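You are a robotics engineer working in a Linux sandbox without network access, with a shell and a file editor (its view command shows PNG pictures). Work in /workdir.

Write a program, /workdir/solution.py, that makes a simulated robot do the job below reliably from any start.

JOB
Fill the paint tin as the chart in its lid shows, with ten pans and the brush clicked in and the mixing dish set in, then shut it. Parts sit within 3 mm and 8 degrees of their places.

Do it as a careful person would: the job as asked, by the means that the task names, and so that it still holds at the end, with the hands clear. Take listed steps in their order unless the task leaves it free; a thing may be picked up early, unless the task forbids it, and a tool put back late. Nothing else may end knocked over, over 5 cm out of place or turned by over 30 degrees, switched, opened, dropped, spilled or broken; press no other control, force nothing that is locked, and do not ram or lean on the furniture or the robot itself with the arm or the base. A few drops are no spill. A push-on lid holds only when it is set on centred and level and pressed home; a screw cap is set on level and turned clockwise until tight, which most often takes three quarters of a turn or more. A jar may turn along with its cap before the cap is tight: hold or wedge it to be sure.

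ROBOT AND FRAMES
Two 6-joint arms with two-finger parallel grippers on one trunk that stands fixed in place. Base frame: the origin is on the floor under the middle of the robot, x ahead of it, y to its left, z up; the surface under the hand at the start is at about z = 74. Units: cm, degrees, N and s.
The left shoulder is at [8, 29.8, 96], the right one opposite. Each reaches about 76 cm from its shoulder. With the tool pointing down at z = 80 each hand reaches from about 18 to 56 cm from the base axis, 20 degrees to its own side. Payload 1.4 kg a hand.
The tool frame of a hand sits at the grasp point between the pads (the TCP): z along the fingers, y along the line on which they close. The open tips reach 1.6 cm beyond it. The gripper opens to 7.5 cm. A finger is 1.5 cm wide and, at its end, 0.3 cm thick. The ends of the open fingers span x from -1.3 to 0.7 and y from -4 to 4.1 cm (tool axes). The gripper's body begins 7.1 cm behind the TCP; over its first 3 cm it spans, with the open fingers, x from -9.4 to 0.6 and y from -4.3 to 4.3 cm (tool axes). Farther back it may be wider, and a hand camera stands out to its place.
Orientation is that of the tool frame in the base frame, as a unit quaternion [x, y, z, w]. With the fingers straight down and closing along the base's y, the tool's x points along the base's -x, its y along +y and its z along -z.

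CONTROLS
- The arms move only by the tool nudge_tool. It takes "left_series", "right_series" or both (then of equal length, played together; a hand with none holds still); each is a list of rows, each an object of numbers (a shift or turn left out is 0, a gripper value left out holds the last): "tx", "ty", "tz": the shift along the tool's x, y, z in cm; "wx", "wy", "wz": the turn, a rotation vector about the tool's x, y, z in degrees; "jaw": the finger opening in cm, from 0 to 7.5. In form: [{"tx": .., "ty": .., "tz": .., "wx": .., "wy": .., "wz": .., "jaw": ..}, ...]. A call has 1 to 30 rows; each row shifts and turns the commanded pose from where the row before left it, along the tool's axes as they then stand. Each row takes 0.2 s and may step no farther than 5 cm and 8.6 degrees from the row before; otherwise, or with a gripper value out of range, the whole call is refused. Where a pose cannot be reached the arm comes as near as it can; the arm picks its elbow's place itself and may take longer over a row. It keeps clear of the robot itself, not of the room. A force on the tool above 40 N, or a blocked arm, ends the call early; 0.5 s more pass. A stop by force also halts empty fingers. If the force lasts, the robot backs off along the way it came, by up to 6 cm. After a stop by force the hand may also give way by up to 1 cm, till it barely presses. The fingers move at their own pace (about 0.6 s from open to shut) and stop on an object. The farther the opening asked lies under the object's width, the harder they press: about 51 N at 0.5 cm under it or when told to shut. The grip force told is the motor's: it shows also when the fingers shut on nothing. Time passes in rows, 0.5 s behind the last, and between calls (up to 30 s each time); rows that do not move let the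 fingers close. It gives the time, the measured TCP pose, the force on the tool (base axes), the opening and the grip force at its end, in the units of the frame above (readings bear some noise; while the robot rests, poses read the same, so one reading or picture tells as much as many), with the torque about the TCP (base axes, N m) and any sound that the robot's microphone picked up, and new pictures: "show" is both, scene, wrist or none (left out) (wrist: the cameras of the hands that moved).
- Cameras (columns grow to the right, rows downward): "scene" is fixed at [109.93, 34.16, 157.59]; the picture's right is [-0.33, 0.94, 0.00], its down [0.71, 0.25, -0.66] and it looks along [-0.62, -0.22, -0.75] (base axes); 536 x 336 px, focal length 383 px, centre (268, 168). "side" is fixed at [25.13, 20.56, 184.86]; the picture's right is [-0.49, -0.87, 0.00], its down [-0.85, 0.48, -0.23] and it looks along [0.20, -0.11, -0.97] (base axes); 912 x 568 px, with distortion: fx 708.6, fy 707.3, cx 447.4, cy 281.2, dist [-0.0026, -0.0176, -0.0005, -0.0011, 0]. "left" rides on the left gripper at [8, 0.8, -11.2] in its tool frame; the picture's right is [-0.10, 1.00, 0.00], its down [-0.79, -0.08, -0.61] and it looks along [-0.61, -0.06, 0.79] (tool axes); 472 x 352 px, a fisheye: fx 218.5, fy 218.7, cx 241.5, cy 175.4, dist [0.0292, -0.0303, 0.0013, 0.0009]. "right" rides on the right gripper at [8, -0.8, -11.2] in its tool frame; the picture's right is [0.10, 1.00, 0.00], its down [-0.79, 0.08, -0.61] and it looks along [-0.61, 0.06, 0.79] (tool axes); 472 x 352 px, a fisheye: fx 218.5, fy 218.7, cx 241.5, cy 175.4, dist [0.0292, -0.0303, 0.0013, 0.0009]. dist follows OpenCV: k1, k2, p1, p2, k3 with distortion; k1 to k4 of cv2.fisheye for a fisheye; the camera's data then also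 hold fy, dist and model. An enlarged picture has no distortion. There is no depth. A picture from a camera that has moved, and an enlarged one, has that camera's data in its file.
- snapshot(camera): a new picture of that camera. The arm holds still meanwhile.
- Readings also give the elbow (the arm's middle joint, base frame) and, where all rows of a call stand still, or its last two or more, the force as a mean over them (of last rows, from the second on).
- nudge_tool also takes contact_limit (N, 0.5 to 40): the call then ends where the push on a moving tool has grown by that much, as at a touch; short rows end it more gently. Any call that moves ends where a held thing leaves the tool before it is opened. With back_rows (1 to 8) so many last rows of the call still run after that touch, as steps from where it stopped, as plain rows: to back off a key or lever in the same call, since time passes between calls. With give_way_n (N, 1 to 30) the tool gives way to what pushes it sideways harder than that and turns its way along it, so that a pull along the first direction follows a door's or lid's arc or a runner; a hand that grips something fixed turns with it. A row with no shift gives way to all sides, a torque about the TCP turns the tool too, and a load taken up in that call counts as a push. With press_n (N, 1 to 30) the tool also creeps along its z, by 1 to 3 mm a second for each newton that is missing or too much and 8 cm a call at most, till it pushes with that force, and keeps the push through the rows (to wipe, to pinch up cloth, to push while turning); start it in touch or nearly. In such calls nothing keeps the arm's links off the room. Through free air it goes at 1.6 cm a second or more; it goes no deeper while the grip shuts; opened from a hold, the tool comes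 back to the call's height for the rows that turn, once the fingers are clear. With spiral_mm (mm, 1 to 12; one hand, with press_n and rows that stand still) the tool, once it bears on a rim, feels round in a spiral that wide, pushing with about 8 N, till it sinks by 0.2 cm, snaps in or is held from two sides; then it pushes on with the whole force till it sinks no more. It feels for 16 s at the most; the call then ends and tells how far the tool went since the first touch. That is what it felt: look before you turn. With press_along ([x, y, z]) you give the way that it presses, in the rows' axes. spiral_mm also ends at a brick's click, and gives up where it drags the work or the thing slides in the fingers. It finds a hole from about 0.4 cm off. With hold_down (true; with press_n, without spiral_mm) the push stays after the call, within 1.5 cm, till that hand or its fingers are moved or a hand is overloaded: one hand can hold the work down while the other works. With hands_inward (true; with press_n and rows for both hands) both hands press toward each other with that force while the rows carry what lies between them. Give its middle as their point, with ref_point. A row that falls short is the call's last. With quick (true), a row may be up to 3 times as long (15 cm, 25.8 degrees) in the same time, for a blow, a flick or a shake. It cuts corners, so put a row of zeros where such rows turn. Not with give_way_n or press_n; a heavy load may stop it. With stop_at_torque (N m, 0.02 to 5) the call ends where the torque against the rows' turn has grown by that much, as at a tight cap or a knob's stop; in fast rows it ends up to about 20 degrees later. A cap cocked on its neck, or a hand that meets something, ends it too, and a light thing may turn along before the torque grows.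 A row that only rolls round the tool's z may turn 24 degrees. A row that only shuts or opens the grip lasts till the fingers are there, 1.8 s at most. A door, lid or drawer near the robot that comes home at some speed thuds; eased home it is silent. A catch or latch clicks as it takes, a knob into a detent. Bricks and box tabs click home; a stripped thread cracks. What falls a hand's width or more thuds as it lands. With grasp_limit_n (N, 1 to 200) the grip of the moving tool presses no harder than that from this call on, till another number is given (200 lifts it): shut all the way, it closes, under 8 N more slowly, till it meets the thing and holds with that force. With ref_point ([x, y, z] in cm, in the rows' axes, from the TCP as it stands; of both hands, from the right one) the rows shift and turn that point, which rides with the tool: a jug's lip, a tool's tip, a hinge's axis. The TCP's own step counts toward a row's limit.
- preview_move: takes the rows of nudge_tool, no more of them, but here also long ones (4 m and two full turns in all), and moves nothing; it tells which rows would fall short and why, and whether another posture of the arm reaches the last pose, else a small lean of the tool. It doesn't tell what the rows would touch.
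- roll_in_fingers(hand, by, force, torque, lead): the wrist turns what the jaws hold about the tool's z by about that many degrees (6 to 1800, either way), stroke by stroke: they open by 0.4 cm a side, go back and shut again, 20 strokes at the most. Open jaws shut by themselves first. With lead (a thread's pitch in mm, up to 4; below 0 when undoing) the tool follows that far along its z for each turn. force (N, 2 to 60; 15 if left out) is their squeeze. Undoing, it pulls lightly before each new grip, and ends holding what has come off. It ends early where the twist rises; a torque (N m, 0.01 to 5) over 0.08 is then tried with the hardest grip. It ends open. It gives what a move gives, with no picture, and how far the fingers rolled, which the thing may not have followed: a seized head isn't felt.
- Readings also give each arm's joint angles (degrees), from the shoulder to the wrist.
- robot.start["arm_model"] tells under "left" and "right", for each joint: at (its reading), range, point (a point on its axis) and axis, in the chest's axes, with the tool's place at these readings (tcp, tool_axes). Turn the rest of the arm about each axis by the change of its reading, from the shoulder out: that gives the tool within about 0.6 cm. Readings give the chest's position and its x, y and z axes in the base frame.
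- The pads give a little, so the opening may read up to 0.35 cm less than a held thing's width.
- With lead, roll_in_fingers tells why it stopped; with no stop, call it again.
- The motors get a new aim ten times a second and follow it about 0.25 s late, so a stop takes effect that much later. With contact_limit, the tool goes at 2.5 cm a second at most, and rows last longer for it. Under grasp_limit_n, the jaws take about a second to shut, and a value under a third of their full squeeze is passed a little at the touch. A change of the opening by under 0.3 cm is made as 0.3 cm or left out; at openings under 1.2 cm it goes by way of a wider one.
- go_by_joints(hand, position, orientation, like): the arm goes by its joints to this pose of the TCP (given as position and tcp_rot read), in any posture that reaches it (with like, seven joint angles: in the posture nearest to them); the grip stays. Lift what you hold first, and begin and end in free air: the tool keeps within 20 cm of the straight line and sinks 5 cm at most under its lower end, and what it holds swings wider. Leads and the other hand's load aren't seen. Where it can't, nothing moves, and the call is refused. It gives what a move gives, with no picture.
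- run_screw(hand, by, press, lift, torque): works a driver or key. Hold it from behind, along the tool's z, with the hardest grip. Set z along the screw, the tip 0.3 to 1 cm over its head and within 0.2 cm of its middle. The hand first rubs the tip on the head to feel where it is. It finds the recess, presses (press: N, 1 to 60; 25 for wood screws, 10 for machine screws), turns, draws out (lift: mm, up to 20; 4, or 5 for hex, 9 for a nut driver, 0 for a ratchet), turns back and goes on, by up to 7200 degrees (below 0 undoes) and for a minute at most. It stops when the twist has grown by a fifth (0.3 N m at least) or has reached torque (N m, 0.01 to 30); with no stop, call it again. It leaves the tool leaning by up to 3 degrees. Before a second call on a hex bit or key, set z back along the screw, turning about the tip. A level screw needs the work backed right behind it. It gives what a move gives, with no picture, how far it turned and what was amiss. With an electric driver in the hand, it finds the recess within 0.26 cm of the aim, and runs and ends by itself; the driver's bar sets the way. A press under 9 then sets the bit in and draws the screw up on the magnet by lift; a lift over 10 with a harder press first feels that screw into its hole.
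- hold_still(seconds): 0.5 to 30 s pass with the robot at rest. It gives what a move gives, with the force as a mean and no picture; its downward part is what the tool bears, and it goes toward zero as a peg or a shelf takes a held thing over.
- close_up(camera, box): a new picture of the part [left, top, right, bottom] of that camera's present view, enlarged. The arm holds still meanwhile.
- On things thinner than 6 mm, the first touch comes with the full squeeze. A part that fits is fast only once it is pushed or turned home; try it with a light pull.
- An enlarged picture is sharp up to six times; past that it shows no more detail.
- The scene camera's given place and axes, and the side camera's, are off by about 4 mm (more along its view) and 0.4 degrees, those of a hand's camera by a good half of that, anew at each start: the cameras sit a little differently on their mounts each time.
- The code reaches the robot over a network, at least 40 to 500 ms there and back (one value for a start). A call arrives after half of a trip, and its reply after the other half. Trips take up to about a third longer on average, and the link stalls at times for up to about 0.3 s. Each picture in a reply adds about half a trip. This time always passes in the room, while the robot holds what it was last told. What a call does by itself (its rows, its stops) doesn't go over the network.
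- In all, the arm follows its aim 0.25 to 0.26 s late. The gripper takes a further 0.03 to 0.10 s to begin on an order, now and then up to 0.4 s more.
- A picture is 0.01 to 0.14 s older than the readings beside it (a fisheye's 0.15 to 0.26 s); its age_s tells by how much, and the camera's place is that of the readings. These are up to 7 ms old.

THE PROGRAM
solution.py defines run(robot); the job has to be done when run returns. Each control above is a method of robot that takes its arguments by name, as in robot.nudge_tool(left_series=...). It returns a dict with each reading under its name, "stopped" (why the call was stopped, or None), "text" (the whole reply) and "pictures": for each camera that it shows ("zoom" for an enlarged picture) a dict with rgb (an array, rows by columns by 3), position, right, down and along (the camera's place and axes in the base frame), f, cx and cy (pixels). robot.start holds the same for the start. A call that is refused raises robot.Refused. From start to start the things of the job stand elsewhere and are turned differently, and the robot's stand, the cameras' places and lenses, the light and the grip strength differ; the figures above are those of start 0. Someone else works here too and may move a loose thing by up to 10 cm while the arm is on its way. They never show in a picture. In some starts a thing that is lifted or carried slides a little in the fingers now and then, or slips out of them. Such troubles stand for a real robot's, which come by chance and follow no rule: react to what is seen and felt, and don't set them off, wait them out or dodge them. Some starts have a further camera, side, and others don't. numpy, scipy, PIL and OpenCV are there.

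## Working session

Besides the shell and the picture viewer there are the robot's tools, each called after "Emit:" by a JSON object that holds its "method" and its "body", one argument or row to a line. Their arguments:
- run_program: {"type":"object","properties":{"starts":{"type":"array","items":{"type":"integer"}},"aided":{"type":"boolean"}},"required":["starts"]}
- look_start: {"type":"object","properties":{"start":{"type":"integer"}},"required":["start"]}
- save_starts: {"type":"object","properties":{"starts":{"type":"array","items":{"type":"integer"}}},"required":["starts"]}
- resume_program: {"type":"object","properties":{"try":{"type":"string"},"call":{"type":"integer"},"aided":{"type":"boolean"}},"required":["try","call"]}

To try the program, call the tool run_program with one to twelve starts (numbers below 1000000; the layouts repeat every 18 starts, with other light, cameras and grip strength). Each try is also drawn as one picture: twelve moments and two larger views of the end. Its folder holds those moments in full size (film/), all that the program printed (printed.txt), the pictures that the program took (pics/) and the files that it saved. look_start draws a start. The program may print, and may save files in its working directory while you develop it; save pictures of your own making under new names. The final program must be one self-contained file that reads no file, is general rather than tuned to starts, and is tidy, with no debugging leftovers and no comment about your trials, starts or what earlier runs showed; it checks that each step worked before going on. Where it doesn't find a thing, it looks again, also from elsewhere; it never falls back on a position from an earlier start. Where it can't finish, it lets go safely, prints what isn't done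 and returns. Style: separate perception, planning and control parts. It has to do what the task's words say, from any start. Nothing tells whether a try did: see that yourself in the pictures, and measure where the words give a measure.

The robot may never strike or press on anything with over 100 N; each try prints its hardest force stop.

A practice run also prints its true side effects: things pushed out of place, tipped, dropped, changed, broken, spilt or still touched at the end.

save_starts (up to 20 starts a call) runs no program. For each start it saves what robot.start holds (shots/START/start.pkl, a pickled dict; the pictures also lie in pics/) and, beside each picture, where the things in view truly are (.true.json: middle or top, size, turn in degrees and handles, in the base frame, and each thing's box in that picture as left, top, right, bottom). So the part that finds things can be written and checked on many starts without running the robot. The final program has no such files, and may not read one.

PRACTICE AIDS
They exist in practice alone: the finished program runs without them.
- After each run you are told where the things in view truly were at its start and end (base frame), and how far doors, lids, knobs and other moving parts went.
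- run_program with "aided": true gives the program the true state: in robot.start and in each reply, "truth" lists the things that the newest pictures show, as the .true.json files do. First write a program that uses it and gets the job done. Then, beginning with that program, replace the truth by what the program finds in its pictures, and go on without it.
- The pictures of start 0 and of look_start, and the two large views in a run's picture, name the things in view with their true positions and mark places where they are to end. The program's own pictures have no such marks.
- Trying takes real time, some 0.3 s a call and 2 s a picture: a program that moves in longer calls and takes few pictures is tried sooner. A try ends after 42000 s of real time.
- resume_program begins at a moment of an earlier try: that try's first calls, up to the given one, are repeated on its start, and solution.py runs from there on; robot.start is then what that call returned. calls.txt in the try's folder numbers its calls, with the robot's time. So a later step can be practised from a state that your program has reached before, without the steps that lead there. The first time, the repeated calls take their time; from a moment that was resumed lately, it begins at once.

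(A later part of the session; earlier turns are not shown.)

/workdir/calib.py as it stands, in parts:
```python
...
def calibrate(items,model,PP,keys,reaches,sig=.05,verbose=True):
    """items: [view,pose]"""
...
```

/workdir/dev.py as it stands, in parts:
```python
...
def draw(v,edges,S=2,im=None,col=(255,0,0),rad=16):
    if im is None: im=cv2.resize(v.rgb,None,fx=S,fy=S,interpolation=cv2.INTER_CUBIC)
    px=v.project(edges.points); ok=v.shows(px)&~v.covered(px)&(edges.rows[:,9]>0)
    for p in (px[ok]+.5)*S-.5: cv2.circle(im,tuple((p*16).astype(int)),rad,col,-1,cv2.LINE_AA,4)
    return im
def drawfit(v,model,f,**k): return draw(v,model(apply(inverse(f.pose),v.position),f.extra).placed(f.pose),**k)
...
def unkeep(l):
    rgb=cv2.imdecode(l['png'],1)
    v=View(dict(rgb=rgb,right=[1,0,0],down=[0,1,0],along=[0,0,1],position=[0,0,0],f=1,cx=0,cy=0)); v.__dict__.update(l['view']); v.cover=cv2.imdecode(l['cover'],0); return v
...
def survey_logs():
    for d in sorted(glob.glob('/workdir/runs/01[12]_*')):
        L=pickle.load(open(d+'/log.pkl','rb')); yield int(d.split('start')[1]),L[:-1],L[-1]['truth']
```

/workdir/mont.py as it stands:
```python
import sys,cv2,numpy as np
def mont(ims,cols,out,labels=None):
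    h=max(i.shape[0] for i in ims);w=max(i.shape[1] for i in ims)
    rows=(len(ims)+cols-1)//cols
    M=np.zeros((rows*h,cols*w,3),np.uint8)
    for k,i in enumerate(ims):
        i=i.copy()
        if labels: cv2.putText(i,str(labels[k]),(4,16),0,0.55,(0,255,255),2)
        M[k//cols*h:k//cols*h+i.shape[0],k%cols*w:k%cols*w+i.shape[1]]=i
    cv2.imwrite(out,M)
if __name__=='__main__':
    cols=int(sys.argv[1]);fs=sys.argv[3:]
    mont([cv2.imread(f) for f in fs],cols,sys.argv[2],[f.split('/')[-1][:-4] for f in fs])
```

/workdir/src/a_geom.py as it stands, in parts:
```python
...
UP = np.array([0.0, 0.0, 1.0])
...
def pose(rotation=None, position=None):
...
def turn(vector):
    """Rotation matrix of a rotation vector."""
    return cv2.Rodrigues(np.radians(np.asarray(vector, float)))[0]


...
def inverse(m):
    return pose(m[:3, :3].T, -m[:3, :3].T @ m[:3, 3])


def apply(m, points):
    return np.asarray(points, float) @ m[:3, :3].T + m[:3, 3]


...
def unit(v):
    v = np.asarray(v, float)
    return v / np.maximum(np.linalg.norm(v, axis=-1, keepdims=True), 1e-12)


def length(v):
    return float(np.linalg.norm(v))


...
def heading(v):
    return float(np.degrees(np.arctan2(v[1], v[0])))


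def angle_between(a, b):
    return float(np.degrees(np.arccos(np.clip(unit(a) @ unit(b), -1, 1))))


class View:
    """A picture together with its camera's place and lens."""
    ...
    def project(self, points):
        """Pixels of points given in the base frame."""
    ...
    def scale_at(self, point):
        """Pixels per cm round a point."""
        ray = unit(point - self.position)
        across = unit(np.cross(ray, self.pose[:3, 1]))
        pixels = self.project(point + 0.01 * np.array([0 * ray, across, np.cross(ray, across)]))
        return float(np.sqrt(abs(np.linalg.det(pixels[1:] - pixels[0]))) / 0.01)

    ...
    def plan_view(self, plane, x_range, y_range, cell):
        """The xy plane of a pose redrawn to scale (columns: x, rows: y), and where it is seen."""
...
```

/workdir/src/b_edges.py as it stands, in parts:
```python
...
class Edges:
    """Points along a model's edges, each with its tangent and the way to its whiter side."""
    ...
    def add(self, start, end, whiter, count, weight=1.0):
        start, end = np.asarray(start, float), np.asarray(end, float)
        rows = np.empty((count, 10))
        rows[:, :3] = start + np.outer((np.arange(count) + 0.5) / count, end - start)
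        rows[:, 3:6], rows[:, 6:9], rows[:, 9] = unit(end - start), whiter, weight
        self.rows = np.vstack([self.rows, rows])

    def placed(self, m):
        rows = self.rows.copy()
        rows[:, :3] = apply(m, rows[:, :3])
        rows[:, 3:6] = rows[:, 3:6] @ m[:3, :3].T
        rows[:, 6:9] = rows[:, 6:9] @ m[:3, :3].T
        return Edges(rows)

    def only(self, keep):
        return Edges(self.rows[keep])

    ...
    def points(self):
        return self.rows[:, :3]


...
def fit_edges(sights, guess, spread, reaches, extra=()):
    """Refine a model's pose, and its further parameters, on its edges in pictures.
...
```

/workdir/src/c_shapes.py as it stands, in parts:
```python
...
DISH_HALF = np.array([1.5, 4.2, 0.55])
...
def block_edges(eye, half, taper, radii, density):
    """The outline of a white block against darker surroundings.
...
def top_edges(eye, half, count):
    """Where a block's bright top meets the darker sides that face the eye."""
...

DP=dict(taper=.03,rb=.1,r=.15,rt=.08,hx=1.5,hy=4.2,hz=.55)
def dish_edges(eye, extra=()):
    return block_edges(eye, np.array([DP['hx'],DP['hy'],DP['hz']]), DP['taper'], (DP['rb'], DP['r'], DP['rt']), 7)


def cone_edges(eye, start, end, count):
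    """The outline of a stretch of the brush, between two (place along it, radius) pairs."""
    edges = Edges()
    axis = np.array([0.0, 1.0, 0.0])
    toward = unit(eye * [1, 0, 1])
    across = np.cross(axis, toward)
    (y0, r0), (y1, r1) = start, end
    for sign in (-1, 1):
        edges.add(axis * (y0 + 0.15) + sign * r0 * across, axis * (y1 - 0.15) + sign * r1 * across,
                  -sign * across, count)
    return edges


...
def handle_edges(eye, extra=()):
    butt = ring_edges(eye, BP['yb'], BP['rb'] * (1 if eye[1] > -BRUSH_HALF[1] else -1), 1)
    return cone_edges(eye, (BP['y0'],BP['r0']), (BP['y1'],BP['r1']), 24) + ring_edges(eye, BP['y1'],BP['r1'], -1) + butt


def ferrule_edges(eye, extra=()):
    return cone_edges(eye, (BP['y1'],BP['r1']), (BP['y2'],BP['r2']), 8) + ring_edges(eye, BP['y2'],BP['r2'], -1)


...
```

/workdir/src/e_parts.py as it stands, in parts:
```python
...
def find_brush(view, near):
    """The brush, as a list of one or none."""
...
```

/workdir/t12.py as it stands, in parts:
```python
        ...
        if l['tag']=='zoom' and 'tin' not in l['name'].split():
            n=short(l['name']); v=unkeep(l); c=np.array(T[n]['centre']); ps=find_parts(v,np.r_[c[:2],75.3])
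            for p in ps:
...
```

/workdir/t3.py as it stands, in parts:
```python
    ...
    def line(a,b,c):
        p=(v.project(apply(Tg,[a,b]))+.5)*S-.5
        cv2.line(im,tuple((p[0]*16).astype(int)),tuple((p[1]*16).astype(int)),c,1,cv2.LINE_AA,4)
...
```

```bash
cd /workdir; cat src/h_kin.py src/m_arm.py src/n_hand.py src/x1.py e.py build.py truth.py; sed -n '/^def land/,$p' runs/010_start9/solution.py | head -150
```

```text
# =============================================================================
# Planning: the arm's kinematics
# =============================================================================

MOVING_JOINTS = [0, 1, 3, 4, 5, 6]


class Kinematics:
    """One arm's forward and inverse kinematics, from the model that the robot gives."""

    def __init__(self, start, hand):
        model = start["arm_model"][hand]
        chest = pose(np.array(start["chest axes"]).T, start["chest position"])
        self.home = np.array(model["at"])[MOVING_JOINTS]
        self.low, self.high = np.array(model["range"])[MOVING_JOINTS].T
        self.points = apply(chest, np.array(model["point"])[MOVING_JOINTS])
        self.axes = unit(np.array(model["axis"])[MOVING_JOINTS] @ chest[:3, :3].T)
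        u, _, vt = np.linalg.svd(np.array(model["tool_axes"]).T)
        self.tool = chest @ pose(u @ vt, model["tcp"])
        self.shoulder = self.points[0]

    def chain(self, joints):
        """The tool's pose, and a point on and the direction of each joint's axis."""
        rotation, offset = np.eye(3), np.zeros(3)
        points, axes = np.empty((6, 3)), np.empty((6, 3))
        for i in range(6):
            points[i], axes[i] = rotation @ self.points[i] + offset, rotation @ self.axes[i]
            rotation = rotation @ turn(self.axes[i] * (joints[i] - self.home[i]))
            offset = points[i] - rotation @ self.points[i]
        return pose(rotation, offset) @ self.tool, points, axes

    def forward(self, joints):
        return self.chain(joints)[0]

    def jacobian(self, joints, point=None):
        """Shift (of the TCP or a given point) and turn in base axes, per degree of each joint."""
        tool, points, axes = self.chain(joints)
        lever = (tool[:3, 3] if point is None else point) - points
        return np.vstack([np.radians(np.cross(axes, lever)).T, axes.T])

    def solve(self, target, seed):
        """The joints for a pose, in the posture of seed; None if the arm is too short."""
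        joints = np.array(seed, float)
        for _ in range(40):
            tool, points, axes = self.chain(joints)
            miss = np.r_[target[:3, 3] - tool[:3, 3],
                         np.degrees(cv2.Rodrigues(target[:3, :3] @ tool[:3, :3].T)[0].ravel())]
            if length(miss) < 1e-3:
                return joints
            jacobian = np.vstack([np.radians(np.cross(axes, tool[:3, 3] - points)).T, axes.T])
            step = np.linalg.solve(jacobian.T @ jacobian + 1e-5 * np.eye(6), jacobian.T @ miss)
            joints += step / max(1.0, np.abs(step).max() / 25)
            joints[2] = min(joints[2], 177.0)
        return None

    def margin(self, joints):
        """How many degrees the nearest joint is from its limit."""
        if joints is None:
            return -90.0
        return float(np.minimum(joints - self.low, self.high - joints).min())

# =============================================================================
# Control: one arm
# =============================================================================

DOWN = np.diag([-1.0, 1.0, -1.0])
ROW_SHIFT, ROW_TURN, CALL_ROWS = 4.5, 8.0, 30


def hand_turn(yaw, tilt=0.0):
    """The tool pointing down, turned about the vertical, its tips swung away from its camera."""
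    return turn([0, 0, yaw]) @ turn([0, -tilt, 0]) @ DOWN


def line_between(a, b, shift_step, turn_step=ROW_TURN):
    """Poses from a (left out) to b, on a straight line."""
    run, swing = b[:3, 3] - a[:3, 3], turn_vector(a[:3, :3].T @ b[:3, :3])
    count = max(1, int(np.ceil(max(length(run) / shift_step, length(swing) / turn_step))))
    return [pose(a[:3, :3] @ turn(swing * t), a[:3, 3] + run * t)
            for t in np.arange(1, count + 1) / count]


class Arm:
    """Moves one arm through absolute poses and keeps its newest readings."""

    def __init__(self, robot, hand):
        self.robot, self.hand = robot, hand
        self.kin = Kinematics(robot.start, hand)
        self.note(robot.start)
        self.command = self.tool.copy()
        self.mount = None

    def note(self, reply):
        hand = self.hand
        self.reply = reply
        self.tool = pose(Rotation.from_quat(reply[hand + "_tcp_rot"]).as_matrix(), reply[hand + "_position"])
        read = np.array(reply[hand + "_joint angles"])[MOVING_JOINTS]
        solved = self.kin.solve(self.tool, read)
        self.joints = read if solved is None else solved
        self.jaw = reply[hand + "_grip_width"]
        self.force = np.array(reply[hand + "_contact_force"])

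    def play(self, poses, jaw=None, **options):
        """Command the poses, a row each. False if the robot stopped early."""
        rows, last = [], self.command
        for target in poses:
            for m in line_between(last, target, ROW_SHIFT):
                row = dict(zip(("tx", "ty", "tz", "wx", "wy", "wz"), map(float, step_between(last, m))))
                rows.append(row if jaw is None else {**row, "jaw": float(jaw)})
                last = m
        for first in range(0, len(rows), CALL_ROWS):
            series = {self.hand + "_series": rows[first:first + CALL_ROWS]}
            self.note(self.robot.nudge_tool(**series, **options))
            if self.reply["stopped"]:
                self.command = self.tool.copy()
                return False
        self.command = last
        return True

    def glide(self, target, step=3.5, rest=0, **options):
        return self.play(line_between(self.command, target, step) + [target] * rest, **options)

    def play_joints(self, path, **options):
        return self.play([self.kin.forward(joints) for joints in path], **options)

    def resync(self):
        """Make the commanded pose known exactly, by naming it outright."""
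        self.note(self.robot.go_by_joints(hand=self.hand, position=self.tool[:3, 3].tolist(),
                                          orientation=Rotation.from_matrix(self.tool[:3, :3]).as_quat().tolist()))

# =============================================================================
# Control: an arm with its camera and fingers
# =============================================================================


class Hand(Arm):
    """An arm that also takes pictures, each placed where the arm's readings put its camera."""

    def __init__(self, robot, hand):
        super().__init__(robot, hand)
        self.lens = View(robot.start["pictures"][hand])
        self.given_mount = self.mount = inverse(self.tool) @ self.lens.pose

    def _view(self, picture):
        view = View(picture)
        self.tool = view.pose @ inverse(self.given_mount)
        view.pose = self.tool @ self.mount
        cover_hand(view, self.tool, self.jaw, 0.12)
        return view

    def look(self):
        return self._view(self.robot.snapshot(camera=self.hand)["pictures"][self.hand])

    def zoom(self, point, half):
        """An enlarged picture of what lies within half (cm) of a point."""
        self.lens.pose = self.tool @ self.mount
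        return self._view(close_up(self.robot, self.hand, self.lens, point, half))

    def calibrate(self):
        """Find the camera's place on the hand from a picture of the fingers."""
        self.play([self.command] * 4, jaw=3.4, show="wrist")
        self.given_mount = self.mount = inverse(self.tool) @ View(self.reply["pictures"][self.hand]).pose
        view = self.zoom(apply(self.tool, [0, 0, 0.5]), 3.6)
        view.cover[:] = 0
        fit = fit_edges([(view, lambda eye, _: finger_edges(self.jaw, eye))], self.tool,
                        [0.3, 0.3, 0.3, 0.01, 0.01, 0.01], (0.35, 0.25, 0.15, 0.08, 0.05, 0.04))
        print('finger',fit.share,fit.count,step_between(self.tool,fit.pose),self.given_mount[:3,3],(inverse(fit.pose) @ view.pose)[:3,3])
        if fit.share > 0.6:
            self.mount = inverse(fit.pose) @ view.pose


def close_up(robot, camera, lens, point, half):
    """The enlarged picture of a square round a point, kept inside the camera's picture."""
    reach = np.clip(half * lens.focal[0] / length(point - lens.position), 8, lens.size.min() / 2 - 1)
    middle = np.clip(lens.project(point), reach, lens.size - reach)
    box = [int(round(v)) for v in (*(middle - reach), *(middle + reach))]
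    return robot.close_up(camera=camera, box=box)["pictures"]["zoom"]
import pickle,time
np.set_printoptions(precision=2, suppress=True, linewidth=200)
LOG=[]
def dump(): pickle.dump(LOG,open('log.pkl','wb'))
def slim(r): return {k:v for k,v in r.items() if k not in('pictures','arm_model')}
def keep(tag,v,**k):
    d={a:b for a,b in v.__dict__.items() if a not in('rgb','whiteness','cover')}
    LOG.append(dict(tag=tag,view=d,png=cv2.imencode('.png',v.rgb)[1],cover=cv2.imencode('.png',v.cover)[1],**k))
def run(robot):
    tr={}
    for t in robot.start['truth']: tr[t['name']]=t
    H={h:Hand(robot,h) for h in('left','right')}
    done=set()
    for h,azs in(('left',(15,-30,60)),('right',(30,-10))):
        a=H[h]; home=a.command.copy()
        for az in azs:
            p=a.kin.shoulder*[1,1,0]+turn([0,0,az])@[42,0,98]
            a.glide(pose(hand_turn(az,0),p),jaw=7.5,rest=1)
            if az==azs[0]: a.calibrate(); a.play([a.command]*3,jaw=7.5)
            a.play([a.command],show='wrist')
            for t in a.reply['truth']: tr[t['name']]=t
            v=a._view(a.reply['pictures'][h]); keep('survey',v,hand=h,az=az,tool=a.tool)
            for k,t in tr.items():
                if k in done or 'lid' in k or 'mat' in k or 'rest' in k: continue
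                c=np.array(t['centre']); z=heading(c-a.kin.shoulder)
                if min(azs,key=lambda q:abs(q-z))==az and (c[1]>3)==(h=='left'):
                    keep('zoom',a.zoom(c,15 if 'tin' in k.split() else 7),name=k,hand=h); done.add(k)
        a.glide(home)
    LOG.append(dict(tag='truth',truth=tr)); dump()
import glob,sys
s=''.join(open(f).read().rstrip('\n')+'\n\n\n' for f in sorted(glob.glob('/workdir/src/[a-w]_*.py')))
for f in sys.argv[1:]: s+=open(f).read()+'\n'
open('/workdir/solution.py','w').write(s.rstrip('\n')+'\n')
import json,glob
def truth(i):
    d={}
    for f in sorted(glob.glob(f'shots/{i}/pics/*.true.json')):
        for t in json.load(open(f))['things']:
            d[t['name']]=t
    return d
def land(a,T,rise,lag,n=3,jaw=None,**opt):
    q=a.kin.solve(T,a.joints)
    up=a.kin.solve(shift(z=rise)@T,q)-q
    way=np.array([1,-1,-1,1,1,1.])
    J=a.kin.jacobian(q)
    if J[:3,0]@J[:3,4]>0: way[4]=-1
    lead=way*np.maximum(up*way,2*PLAY+[.5,1,1,1.5,1.2,1.5])
    lead[1]=up[1]-2*PLAY[1]
    end=q-way*PLAY+lag
    quick=np.array([3,1,3,1.5,3,3])
    a.play_joints([end+lead*[0,1,0,0,0,0]]*2+[end+lead]*3+[end+lead*np.clip(1-t*quick,0,1) for t in np.arange(1,n+1)/n]+[end],jaw=jaw,**opt)
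    return a.joints-q
def tail(r): return [l for l in r['text'].split('\n') if not l.startswith(('left_','right_','chest','clock','left joints'))]
def run(robot):
    a=Hand(robot,'left')
    tr={t['name']:t for t in robot.start['truth']}
    t=tr['paint tin']; tin=pose(turn([0,0,t['yaw']]),np.array(t['centre'])-[0,0,.6])
    a.glide(pose(hand_turn(0,10),[30,30,84]),jaw=3.4,rest=1); a.calibrate()
    t=tr['red paint pan']; P=pose(turn([0,0,t['yaw']+180]),t['centre'])
    G=pose(hand_turn(0,10),[0,0,0.05])@shift(z=-1.6)
    a.glide(shift(z=5)@P@G,jaw=4.8,rest=1)
    def see(P,half):
        v=a.zoom(P[:3,3],half); fs=find_pans(v,P[:3,3],3)
        f=min(fs,key=lambda f:length(f.pose[:3,3]-P[:3,3])); Q=f.pose
        if Q[:3,0]@P[:3,0]<0: Q=Q@spin(z=180)
        return Q,f
    P,f=see(P,4.5); print('pan',P[:3,3],f.share)
    lag=np.zeros(6)
    for k in range(12):
        dq=land(a,P@G,2,lag)
        if k==0: P,f=see(P,3)
        e=step_between(P,a.tool@inverse(G)); print('land',dq,'err',e)
        if k>6 and abs(e[2])<.12 and abs(e[0])<.2 and abs(e[1])<.5: break
        lag-=dq/(k+1)
    P,f=see(P,3)
    a.play([a.command],jaw=0)
    H=inverse(a.tool)@P; H[1,3]=0
    a.glide(shift(z=6)@a.command,rest=1)
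    def held(white):
        v=a.zoom((a.tool@H)[:3,3],2.6); v.cover[:]=0
        f=fit_edges([v],lambda eye,_:held_pan_edges(eye,white),a.tool@H,[.2,.1,.2,1.5,3,1.5],(.15,.1,.06,.04,.03))
        print('  held',step_between(a.tool@H,f.pose),round(f.share,2)); return inverse(a.tool)@f.pose
    H=held(False); print('H',step_between(inverse(G),H))
    cell=shift(*CELLS[2],TIN_FLOOR+.5)
    if (tin@cell)[:3,0]@np.array([1,-.7,0])<0: cell=cell@spin(z=180)
    a.glide(shift(z=4)@tin@cell@inverse(H),rest=1)
    v=a.look(); g=search_tin(v,tin,3,(-6,-3,0,3,6),.2); f=fit_tin([v],g); tin=f.pose; print('tin',f.share,f.count,f.doubt(cell[:3,3]),tin[:3,3])
    def measure(tag,zoom=False):
        nonlocal tin,H
        v=a.look(); cover_solid(v,apply(a.tool@H,box_corners(PAN_HALF)),.1)
        f=fit_tin([v],tin); tin=f.pose
        if zoom: held(True)
        print(tag,'rel',step_between(tin@cell,a.tool@H),'tin',round(f.share,2),tin[:3,3],'F',a.force,tail(a.reply))
    lag=np.zeros(6)
    for k in range(8):
        dq=land(a,tin@cell@shift(z=.8)@inverse(H),2,lag); lag-=dq/(k+1); print(dq,step_between(tin@cell,a.tool@H))
        if k in(0,7): measure('hover',True)
    for off in ([0,0],[0,0],[.15,0],[-.15,0],[0,.15],[0,-.15],[.25,0],[0,.25],[-.25,0]):
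        dq=land(a,tin@cell@shift(*off,-.3)@inverse(H),3,lag); print(off,dq); measure('in')
    dq=land(a,tin@cell@shift(.2,.2,0)@inverse(H),2.5,lag); measure('in')
    a.play([a.command]*3,press_n=20,spiral_mm=4); measure('spiral',True)
    a.play([a.command]*10,press_n=30); measure('press',True)
    a.play([a.command],jaw=3.6); a.resync(); a.command=a.tool.copy(); a.glide(shift(z=6)@a.command,step=1.5); a.look()
```

```bash
cd /workdir; sed -i "s/n=short(l\['name'\]); v=unkeep(l);/n=short(l['name'])\n            if n not in T: continue\n            v=unkeep(l);/" t12.py; time python3 t12.py 2>&1 | tail -50
```

```text
32.08450150489807 [(22, 'dish'), (29, 'grey'), (34, 'grey')] 
WRONG [(18, 'blank', np.float64(1.0), [74.0, 39.3, 75.5], 'brush'), (19, 'blank', np.float64(0.75), [17.4, 63.9, 75.4], 'dish'), (19, 'blank', np.float64(0.73), [17.8, 63.7, 75.6], 'dish'), (21, 'brush', np.float64(0.85), [65.6, 54.4, 75.1], 'brush'), (21, 'red', np.float64(0.56), [57.4, 20.4, 79.5], 'red'), (22, 'blank', np.float64(0.72), [63.4, 25.0, 75.4], 'dish'), (22, 'blank', np.float64(0.87), [55.6, 15.0, 75.0], 'red'), (22, 'blank', np.float64(0.82), [58.1, 15.1, 75.6], 'red'), (22, 'blank', np.float64(0.66), [56.6, 17.2, 75.7], 'red'), (23, 'blank', np.float64(0.61), [39.9, 44.2, 75.3], 'black'), (24, 'blank', np.float64(0.86), [55.9, 27.6, 75.6], 'grey'), (25, 'blank', np.float64(0.65), [73.3, 40.3, 75.8], 'brush'), (25, 'blank', np.float64(0.61), [73.7, 38.8, 75.5], 'brush'), (25, 'orange', np.float64(0.8), [59.3, 8.8, 70.1], 'orange'), (25, 'blank', np.float64(0.79), [46.6, 6.2, 74.8], 'orange'), (25, 'blank', np.float64(0.96), [54.4, 30.5, 75.8], 'grey'), (26, 'brush', np.float64(0.79), [73.3, 39.7, 75.9], 'brush'), (26, 'blank', np.float64(0.87), [78.2, -0.4, 75.4], 'orange'), (28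, 'blank', np.float64(0.85), [42.6, 19.0, 77.2], 'dish'), (28, 'blank', np.float64(0.75), [33.8, 41.7, 75.3], 'yellow'), (28, 'blank', np.float64(0.68), [47.3, 13.9, 76.4], 'purple'), (28, 'blank', np.float64(0.64), [47.5, 12.1, 75.8], 'red'), (28, 'blank', np.float64(0.6), [47.0, 16.3, 77.3], 'purple'), (28, 'blank', np.float64(0.67), [42.6, 6.1, 74.9], 'blue'), (29, 'blank', np.float64(0.9), [56.1, 22.8, 74.7], 'grey'), (30, 'blank', np.float64(0.65), [50.6, 28.2, 75.1], 'dish'), (31, 'blank', np.float64(0.84), [56.9, 31.8, 74.8], 'grey'), (31, 'blank', np.float64(1.0), [56.1, 31.9, 75.4], 'grey'), (31, 'brush', np.float64(0.68), [65.2, 46.0, 75.3], 'brush'), (31, 'brush', np.float64(0.76), [65.2, 47.3, 75.2], 'brush'), (33, 'blank', np.float64(0.66), [54.9, 28.2, 75.4], 'grey'), (33, 'blank', np.float64(0.88), [74.1, 36.7, 75.3], 'brush'), (34, 'blank', np.float64(0.83), [57.8, 23.1, 74.7], 'grey'), (35, 'blank', np.float64(0.92), [40.2, -3.5, 75.3], 'pink')]
pan 243 
 [[-1.673 -1.541 -2.034 -5.893 -3.05   0.642]
 [-1.287 -0.988 -0.951 -3.083  0.527  0.744]
 [-0.057  0.134 -0.021  0.23   2.304  0.957]
 [ 1.763  2.22   0.874  3.462  8.132  1.   ]
 [ 2.696  2.817  1.995 32.283 27.073  1.   ]]
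brush 27 
 [[-1.611 -1.523 -1.148 -8.31   0.369  0.659]
 [-1.268 -0.608 -0.488 -7.338  0.399  0.662]
 [-0.612  0.509  0.614 -3.322  2.941  0.756]
 [ 1.366  1.148  1.63   3.982  7.596  0.87 ]
 [ 2.043  1.229  1.837  4.944  7.915  0.974]]
dish 18 
 [[ -1.449  -1.824  -1.413 -11.559   2.013   0.767]
 [ -1.166  -0.737  -1.348  -6.975   3.703   0.767]
 [  0.362   0.092  -0.552  -2.102  19.932   0.874]
 [  1.52    1.574   0.099   3.205  25.336   0.96 ]
 [  1.693   1.702   0.366   3.728  25.876   1.   ]]
blank 28 
 [[ -1.937  -1.532  -1.976  -2.277   0.934   0.617]
 [ -0.908  -1.419  -1.34   -1.401   1.093   0.628]
 [ -0.003  -0.288  -0.15    1.695   2.312   0.975]
 [  0.583   1.596   0.613   4.252 105.552   1.   ]
 [  1.654   2.098   0.747   4.355 107.696   1.   ]]
real	0m32.624s
user	0m32.393s
sys	0m1.063s
```

```bash
cd /workdir; cat > t13.py <<'E'
from dev import *
I=pickle.load(open('v/items.pkl','rb'))
def mk(d):
    v=View.__new__(View); v.__dict__.update(d); return v
ims=[]
def crop(v,T,im,half,S=2):
    c=(v.project(T[:3,3])*S).astype(int); r=int(half*v.scale_at(T[:3,3])*S)
    im=cv2.copyMakeBorder(im,r,r,r,r,0); return cv2.resize(im[c[1]:c[1]+2*r,c[0]:c[0]+2*r],(400,400),interpolation=cv2.INTER_AREA)
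for d,T,s in I['dish'][:8]:
    v=mk(d); ims.append(crop(v,T,draw(v,dish_edges(apply(inverse(T),v.position)).placed(T)),5)[:,:,::-1])
for d,T,s in I['brush'][:4]:
    v=mk(d); e=apply(inverse(T),v.position); ims.append(crop(v,T,draw(v,(handle_edges(e)+ferrule_edges(e)).placed(T),col=(0,255,255)),6)[:,:,::-1])
mont(ims,4,'v/m.png')
E
python3 t13.py
```

```text
(no output)
```

View /workdir/v/m.png

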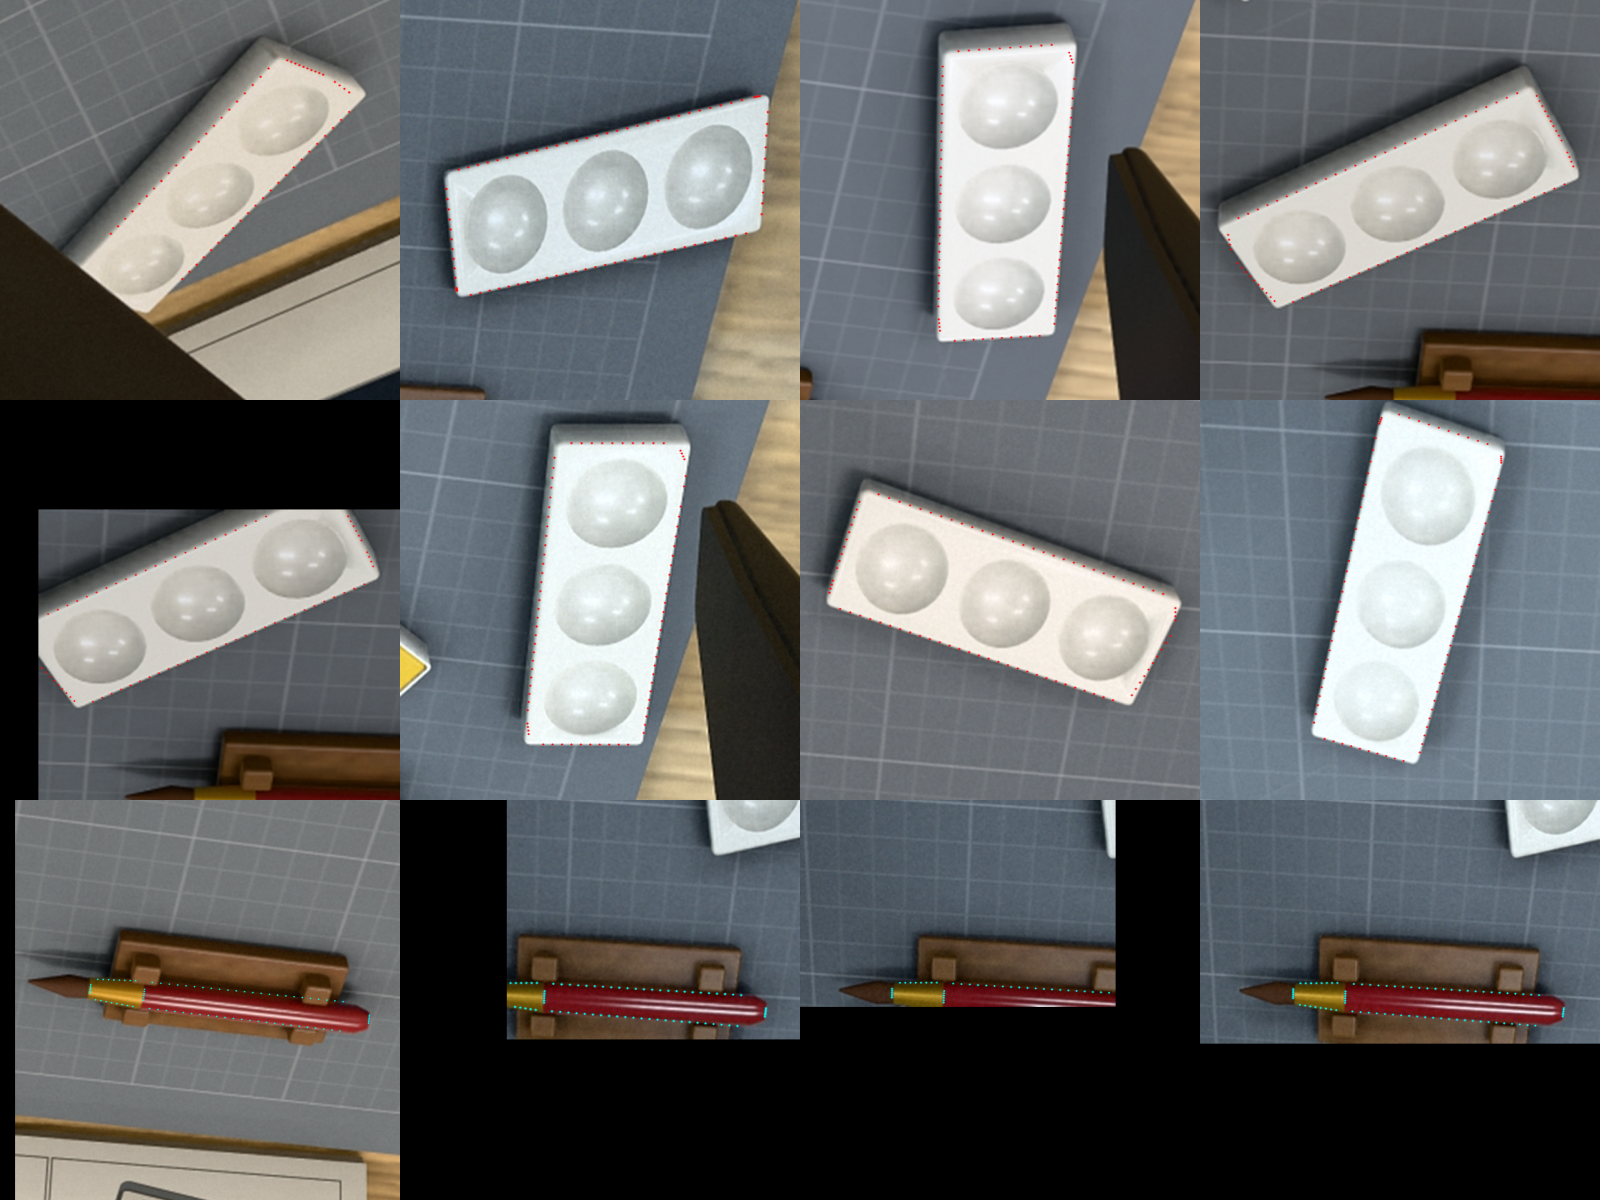

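```bash
cd /workdir; python3 - <<'E'
s=open('src/c_shapes.py').read()
a=s.index("DP=dict("); b=s.index("def cone_edges")
s=s[:a]+'''DP=dict(taper=.03,r=.15,rt=.1,well=1.15,pitch=2.7,inset=.06,drop=.0,wz=.55)
def well_edges():
    """The borders of the dish's three wells."""
    edges = Edges()
    for y in (-DP['pitch'], 0.0, DP['pitch']):
        for angle in range(0, 360, 15):
            out, run = turn([0, 0, angle]).T[:2]
            middle = np.array([0.0, y, DP['wz']]) + DP['well'] * out
            edges.add(middle - run, middle + run, out, 1)
    return edges


def dish_edges(eye, extra=()):
    outline = block_edges(eye, DISH_HALF, DP['taper'], (0.1, DP['r'], DP['rt']), 8)
    face = top_edges(eye, DISH_HALF - [DP['inset'], DP['inset'], DP['drop']], 16)
    return outline.only(outline.points[:, 2] > 0.4) + face + well_edges()


'''+s[b:]
open('src/c_shapes.py','w').write(s)
E
cat > t14.py <<'E'
from calib import *
I=pickle.load(open('v/items.pkl','rb'))
def mk(d):
    v=View.__new__(View); v.__dict__.update(d); return v
items=[]
for d,T,s in I['dish']:
    v=mk(d); top=apply(T,[0,0,.55]); G=pose(turn([0,0,heading(T[:3,1])-90]),top-[0,0,.55])
    f=fit_edges([(v,dish_edges)],G,[1,1,1,5,5,8],(.3,.2,.15,.1)); items.append([v,f.pose]); 
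calibrate(items,dish_edges,DP,['well','pitch','inset','drop'],(.2,.15,.1,.06,.05,.04))
calibrate(items,dish_edges,DP,['well','pitch','inset','drop','rt','wz'],(.05,.04,.04))
ims=[]
def crop(v,T,im,half,S=2):
    c=(v.project(T[:3,3])*S).astype(int); r=int(half*v.scale_at(T[:3,3])*S)
    im=cv2.copyMakeBorder(im,r,r,r,r,0); return cv2.resize(im[c[1]:c[1]+2*r,c[0]:c[0]+2*r],(500,500),interpolation=cv2.INTER_AREA)
for v,T in items:
    f=fit_edges([(v,dish_edges)],T,[1,1,1,5,5,8],(.06,.04)); print(round(f.share,2),f.count,T[2,3].round(2),round(angle_between(T[:3,2],UP),1),end=' | ')
    ims.append(crop(v,T,drawfit(v,dish_edges,f,rad=10),5)[:,:,::-1])
mont(ims[:6],3,'v/m.png')
E
python3 t14.py
```

```text
{'taper': 0.03, 'r': 0.15, 'rt': 0.1, 'well': 1.148, 'pitch': 2.718, 'inset': -0.04, 'drop': 0.034, 'wz': 0.55} res [0.088 0.187 0.344]
{'taper': 0.03, 'r': 0.15, 'rt': 0.156, 'well': 1.136, 'pitch': 2.705, 'inset': -0.025, 'drop': 0.01, 'wz': 0.557} res [0.079 0.164 0.304]
0.09 7 89.37 25.1 | 0.97 146 75.84 2.5 | 0.79 118 74.95 1.2 | 0.78 117 75.63 2.2 | 0.79 108 75.66 2.1 | 0.78 117 75.59 2.0 | 0.87 131 75.59 2.3 | 0.73 123 75.13 2.9 | 0.99 144 74.94 3.2 | 0.84 126 75.12 1.2 | 0.86 129 75.17 1.7 | 0.93 140 75.18 1.8 | 1.0 150 75.32 1.0 | 1.0 113 75.35 0.9 | 0.98 147 75.09 0.7 | 1.0 150 75.09 0.7 | 0.98 140 75.61 0.4 | 0.92 122 75.5 0.7 | 
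```

View /workdir/v/m.png

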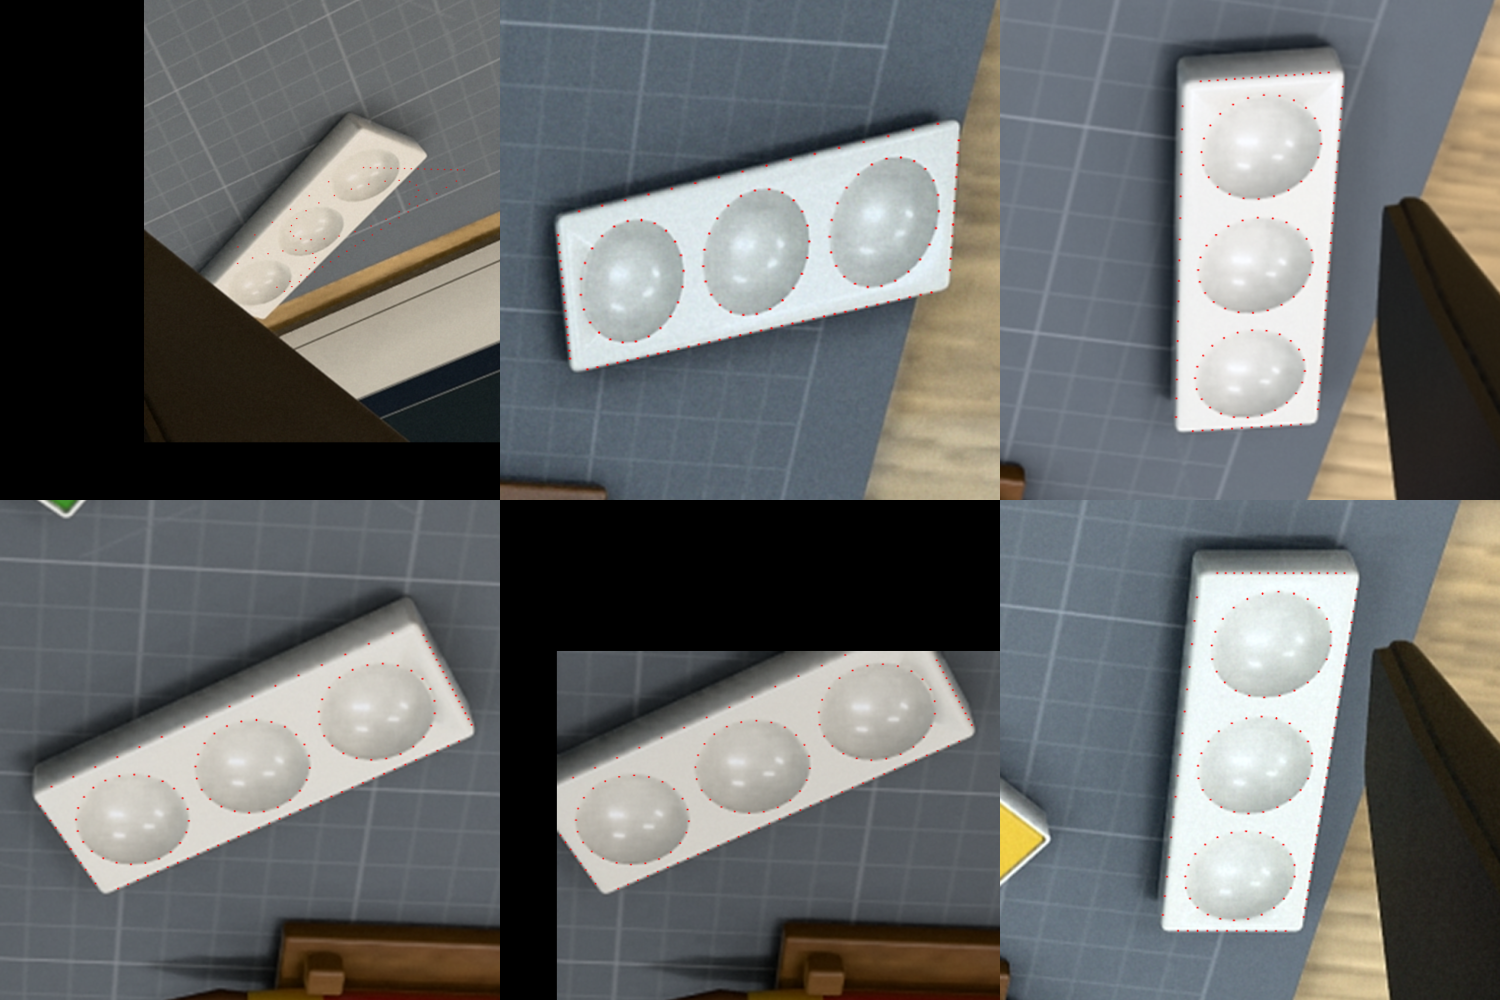

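```bash
cd /workdir; python3 - <<'E'
s=open('src/c_shapes.py').read()
a=s.index("DP=dict("); b=s.index("def cone_edges")
s=s[:a]+'''def well_edges():
    """The borders of the dish's three wells."""
    edges = Edges()
    for y, angle in itertools.product((-2.705, 0.0, 2.705), range(0, 360, 15)):
        out, run = turn([0, 0, angle]).T[:2]
        middle = np.array([0.0, y, DISH_HALF[2]]) + 1.136 * out
        edges.add(middle - run, middle + run, out, 1)
    return edges


WELL_EDGES = well_edges()


def dish_edges(eye, extra=()):
    """The border of the dish's top."""
    outline = block_edges(eye, DISH_HALF, 0.03, (0.1, 0.15, 0.15), 8)
    return outline.only(outline.points[:, 2] > 0.4) + top_edges(eye, DISH_HALF + [0.025, 0.025, -0.01], 16)


'''+s[b:]
open('src/c_shapes.py','w').write(s)
E
cat > t15.py <<'E'
from dev import *
short=lambda n:{'mixing':'dish','pocket':'brush'}.get(n.split()[0],n.split()[0])
ims=[];P=[]
for s,L,tr in survey_logs():
    t=[t for k,t in tr.items() if 'pocket' in k][0]
    for l in L:
        if l['tag']=='zoom' and 'pocket' in l['name']:
            v=unkeep(l); c=np.array(t['centre']); ps=find_brush(v,np.r_[c[:2],75.3])
            if not ps: print(s,'none'); continue
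            T=ps[0].pose; eye=apply(inverse(T),v.position); tw=unit(eye*[1,0,1]); ac=np.cross([0,1,0],tw)
            pl=T@pose(np.column_stack([[0,1,0],-ac,np.cross([0,1,0],-ac)]))
            im,_=v.plan_view(pl,(-6,6),(-1,1),.01); ims.append(im[:,:,::-1].copy())
            for x in range(-5,6): cv2.line(ims[-1],(600+100*x,0),(600+100*x,20),(255,255,255))
            print(s,(T[:3,3]-c).round(2),round(ps[0].share,2),unit(eye).round(2),round(length(eye)),c[2],t['size'],t.get('tilt'))
cv2.imwrite('v/m.png',np.vstack(ims[:6]))
E
python3 t15.py
```

```text
18 [-0.06 -1.52 -0.27] 0.67 [0.64 0.22 0.74] 45 75.8 [10.4, 0.9, 0.9] 0
19 [-1.17  0.54  0.86] 0.83 [0.24 0.14 0.96] 33 75.8 [10.4, 0.9, 0.9] 0
20 [-1.19 -0.67  0.07] 0.76 [0.63 0.18 0.76] 44 75.8 [10.4, 0.9, 0.9] 0
21 [0.77 0.52 0.13] 0.76 [0.69 0.11 0.72] 47 75.8 [10.4, 0.9, 0.9] 0
22 [0.45 0.02 1.37] 0.72 [0.65 0.2  0.74] 43 75.8 [10.4, 0.9, 0.9] 0
23 [-0.15  1.12  0.74] 0.76 [0.64 0.14 0.75] 42 75.8 [10.4, 0.9, 0.9] 0
24 [0.76 0.71 1.25] 0.72 [0.67 0.13 0.73] 43 75.8 [10.4, 0.9, 0.9] 0
25 [-1.61  1.01 -0.58] 0.72 [0.61 0.13 0.78] 43 75.8 [10.4, 0.9, 0.9] 0
26 [2.04 1.23 1.74] 0.67 [ 0.75 -0.01  0.66] 47 75.8 [10.4, 0.9, 0.9] 0
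28 [ 0.18 -0.26 -0.06] 0.76 [0.63 0.18 0.76] 44 75.8 [10.4, 0.9, 0.9] 0
29 [-0.72 -0.46  0.72] 0.66 [0.64 0.16 0.75] 44 75.8 [10.4, 0.9, 0.9] 0
30 [ 0.52 -0.08  0.23] 0.66 [0.63 0.16 0.76] 44 75.8 [10.4, 0.9, 0.9] 0
31 [ 1.15  6.35 -0.57] 0.76 [-0.66 -0.13  0.74] 46 75.8 [10.4, 0.9, 0.9] 0
33 [-0.62 -0.    0.09] 0.74 [0.66 0.08 0.75] 45 75.8 [10.4, 0.9, 0.9] 0
34 [-0.51 -0.04  0.5 ] 0.77 [0.65 0.11 0.75] 44 75.8 [10.4, 0.9, 0.9] 0
35 [1.29 0.64 1.3 ] 0.74 [0.7  0.06 0.71] 46 75.8 [10.4, 0.9, 0.9] 0
```

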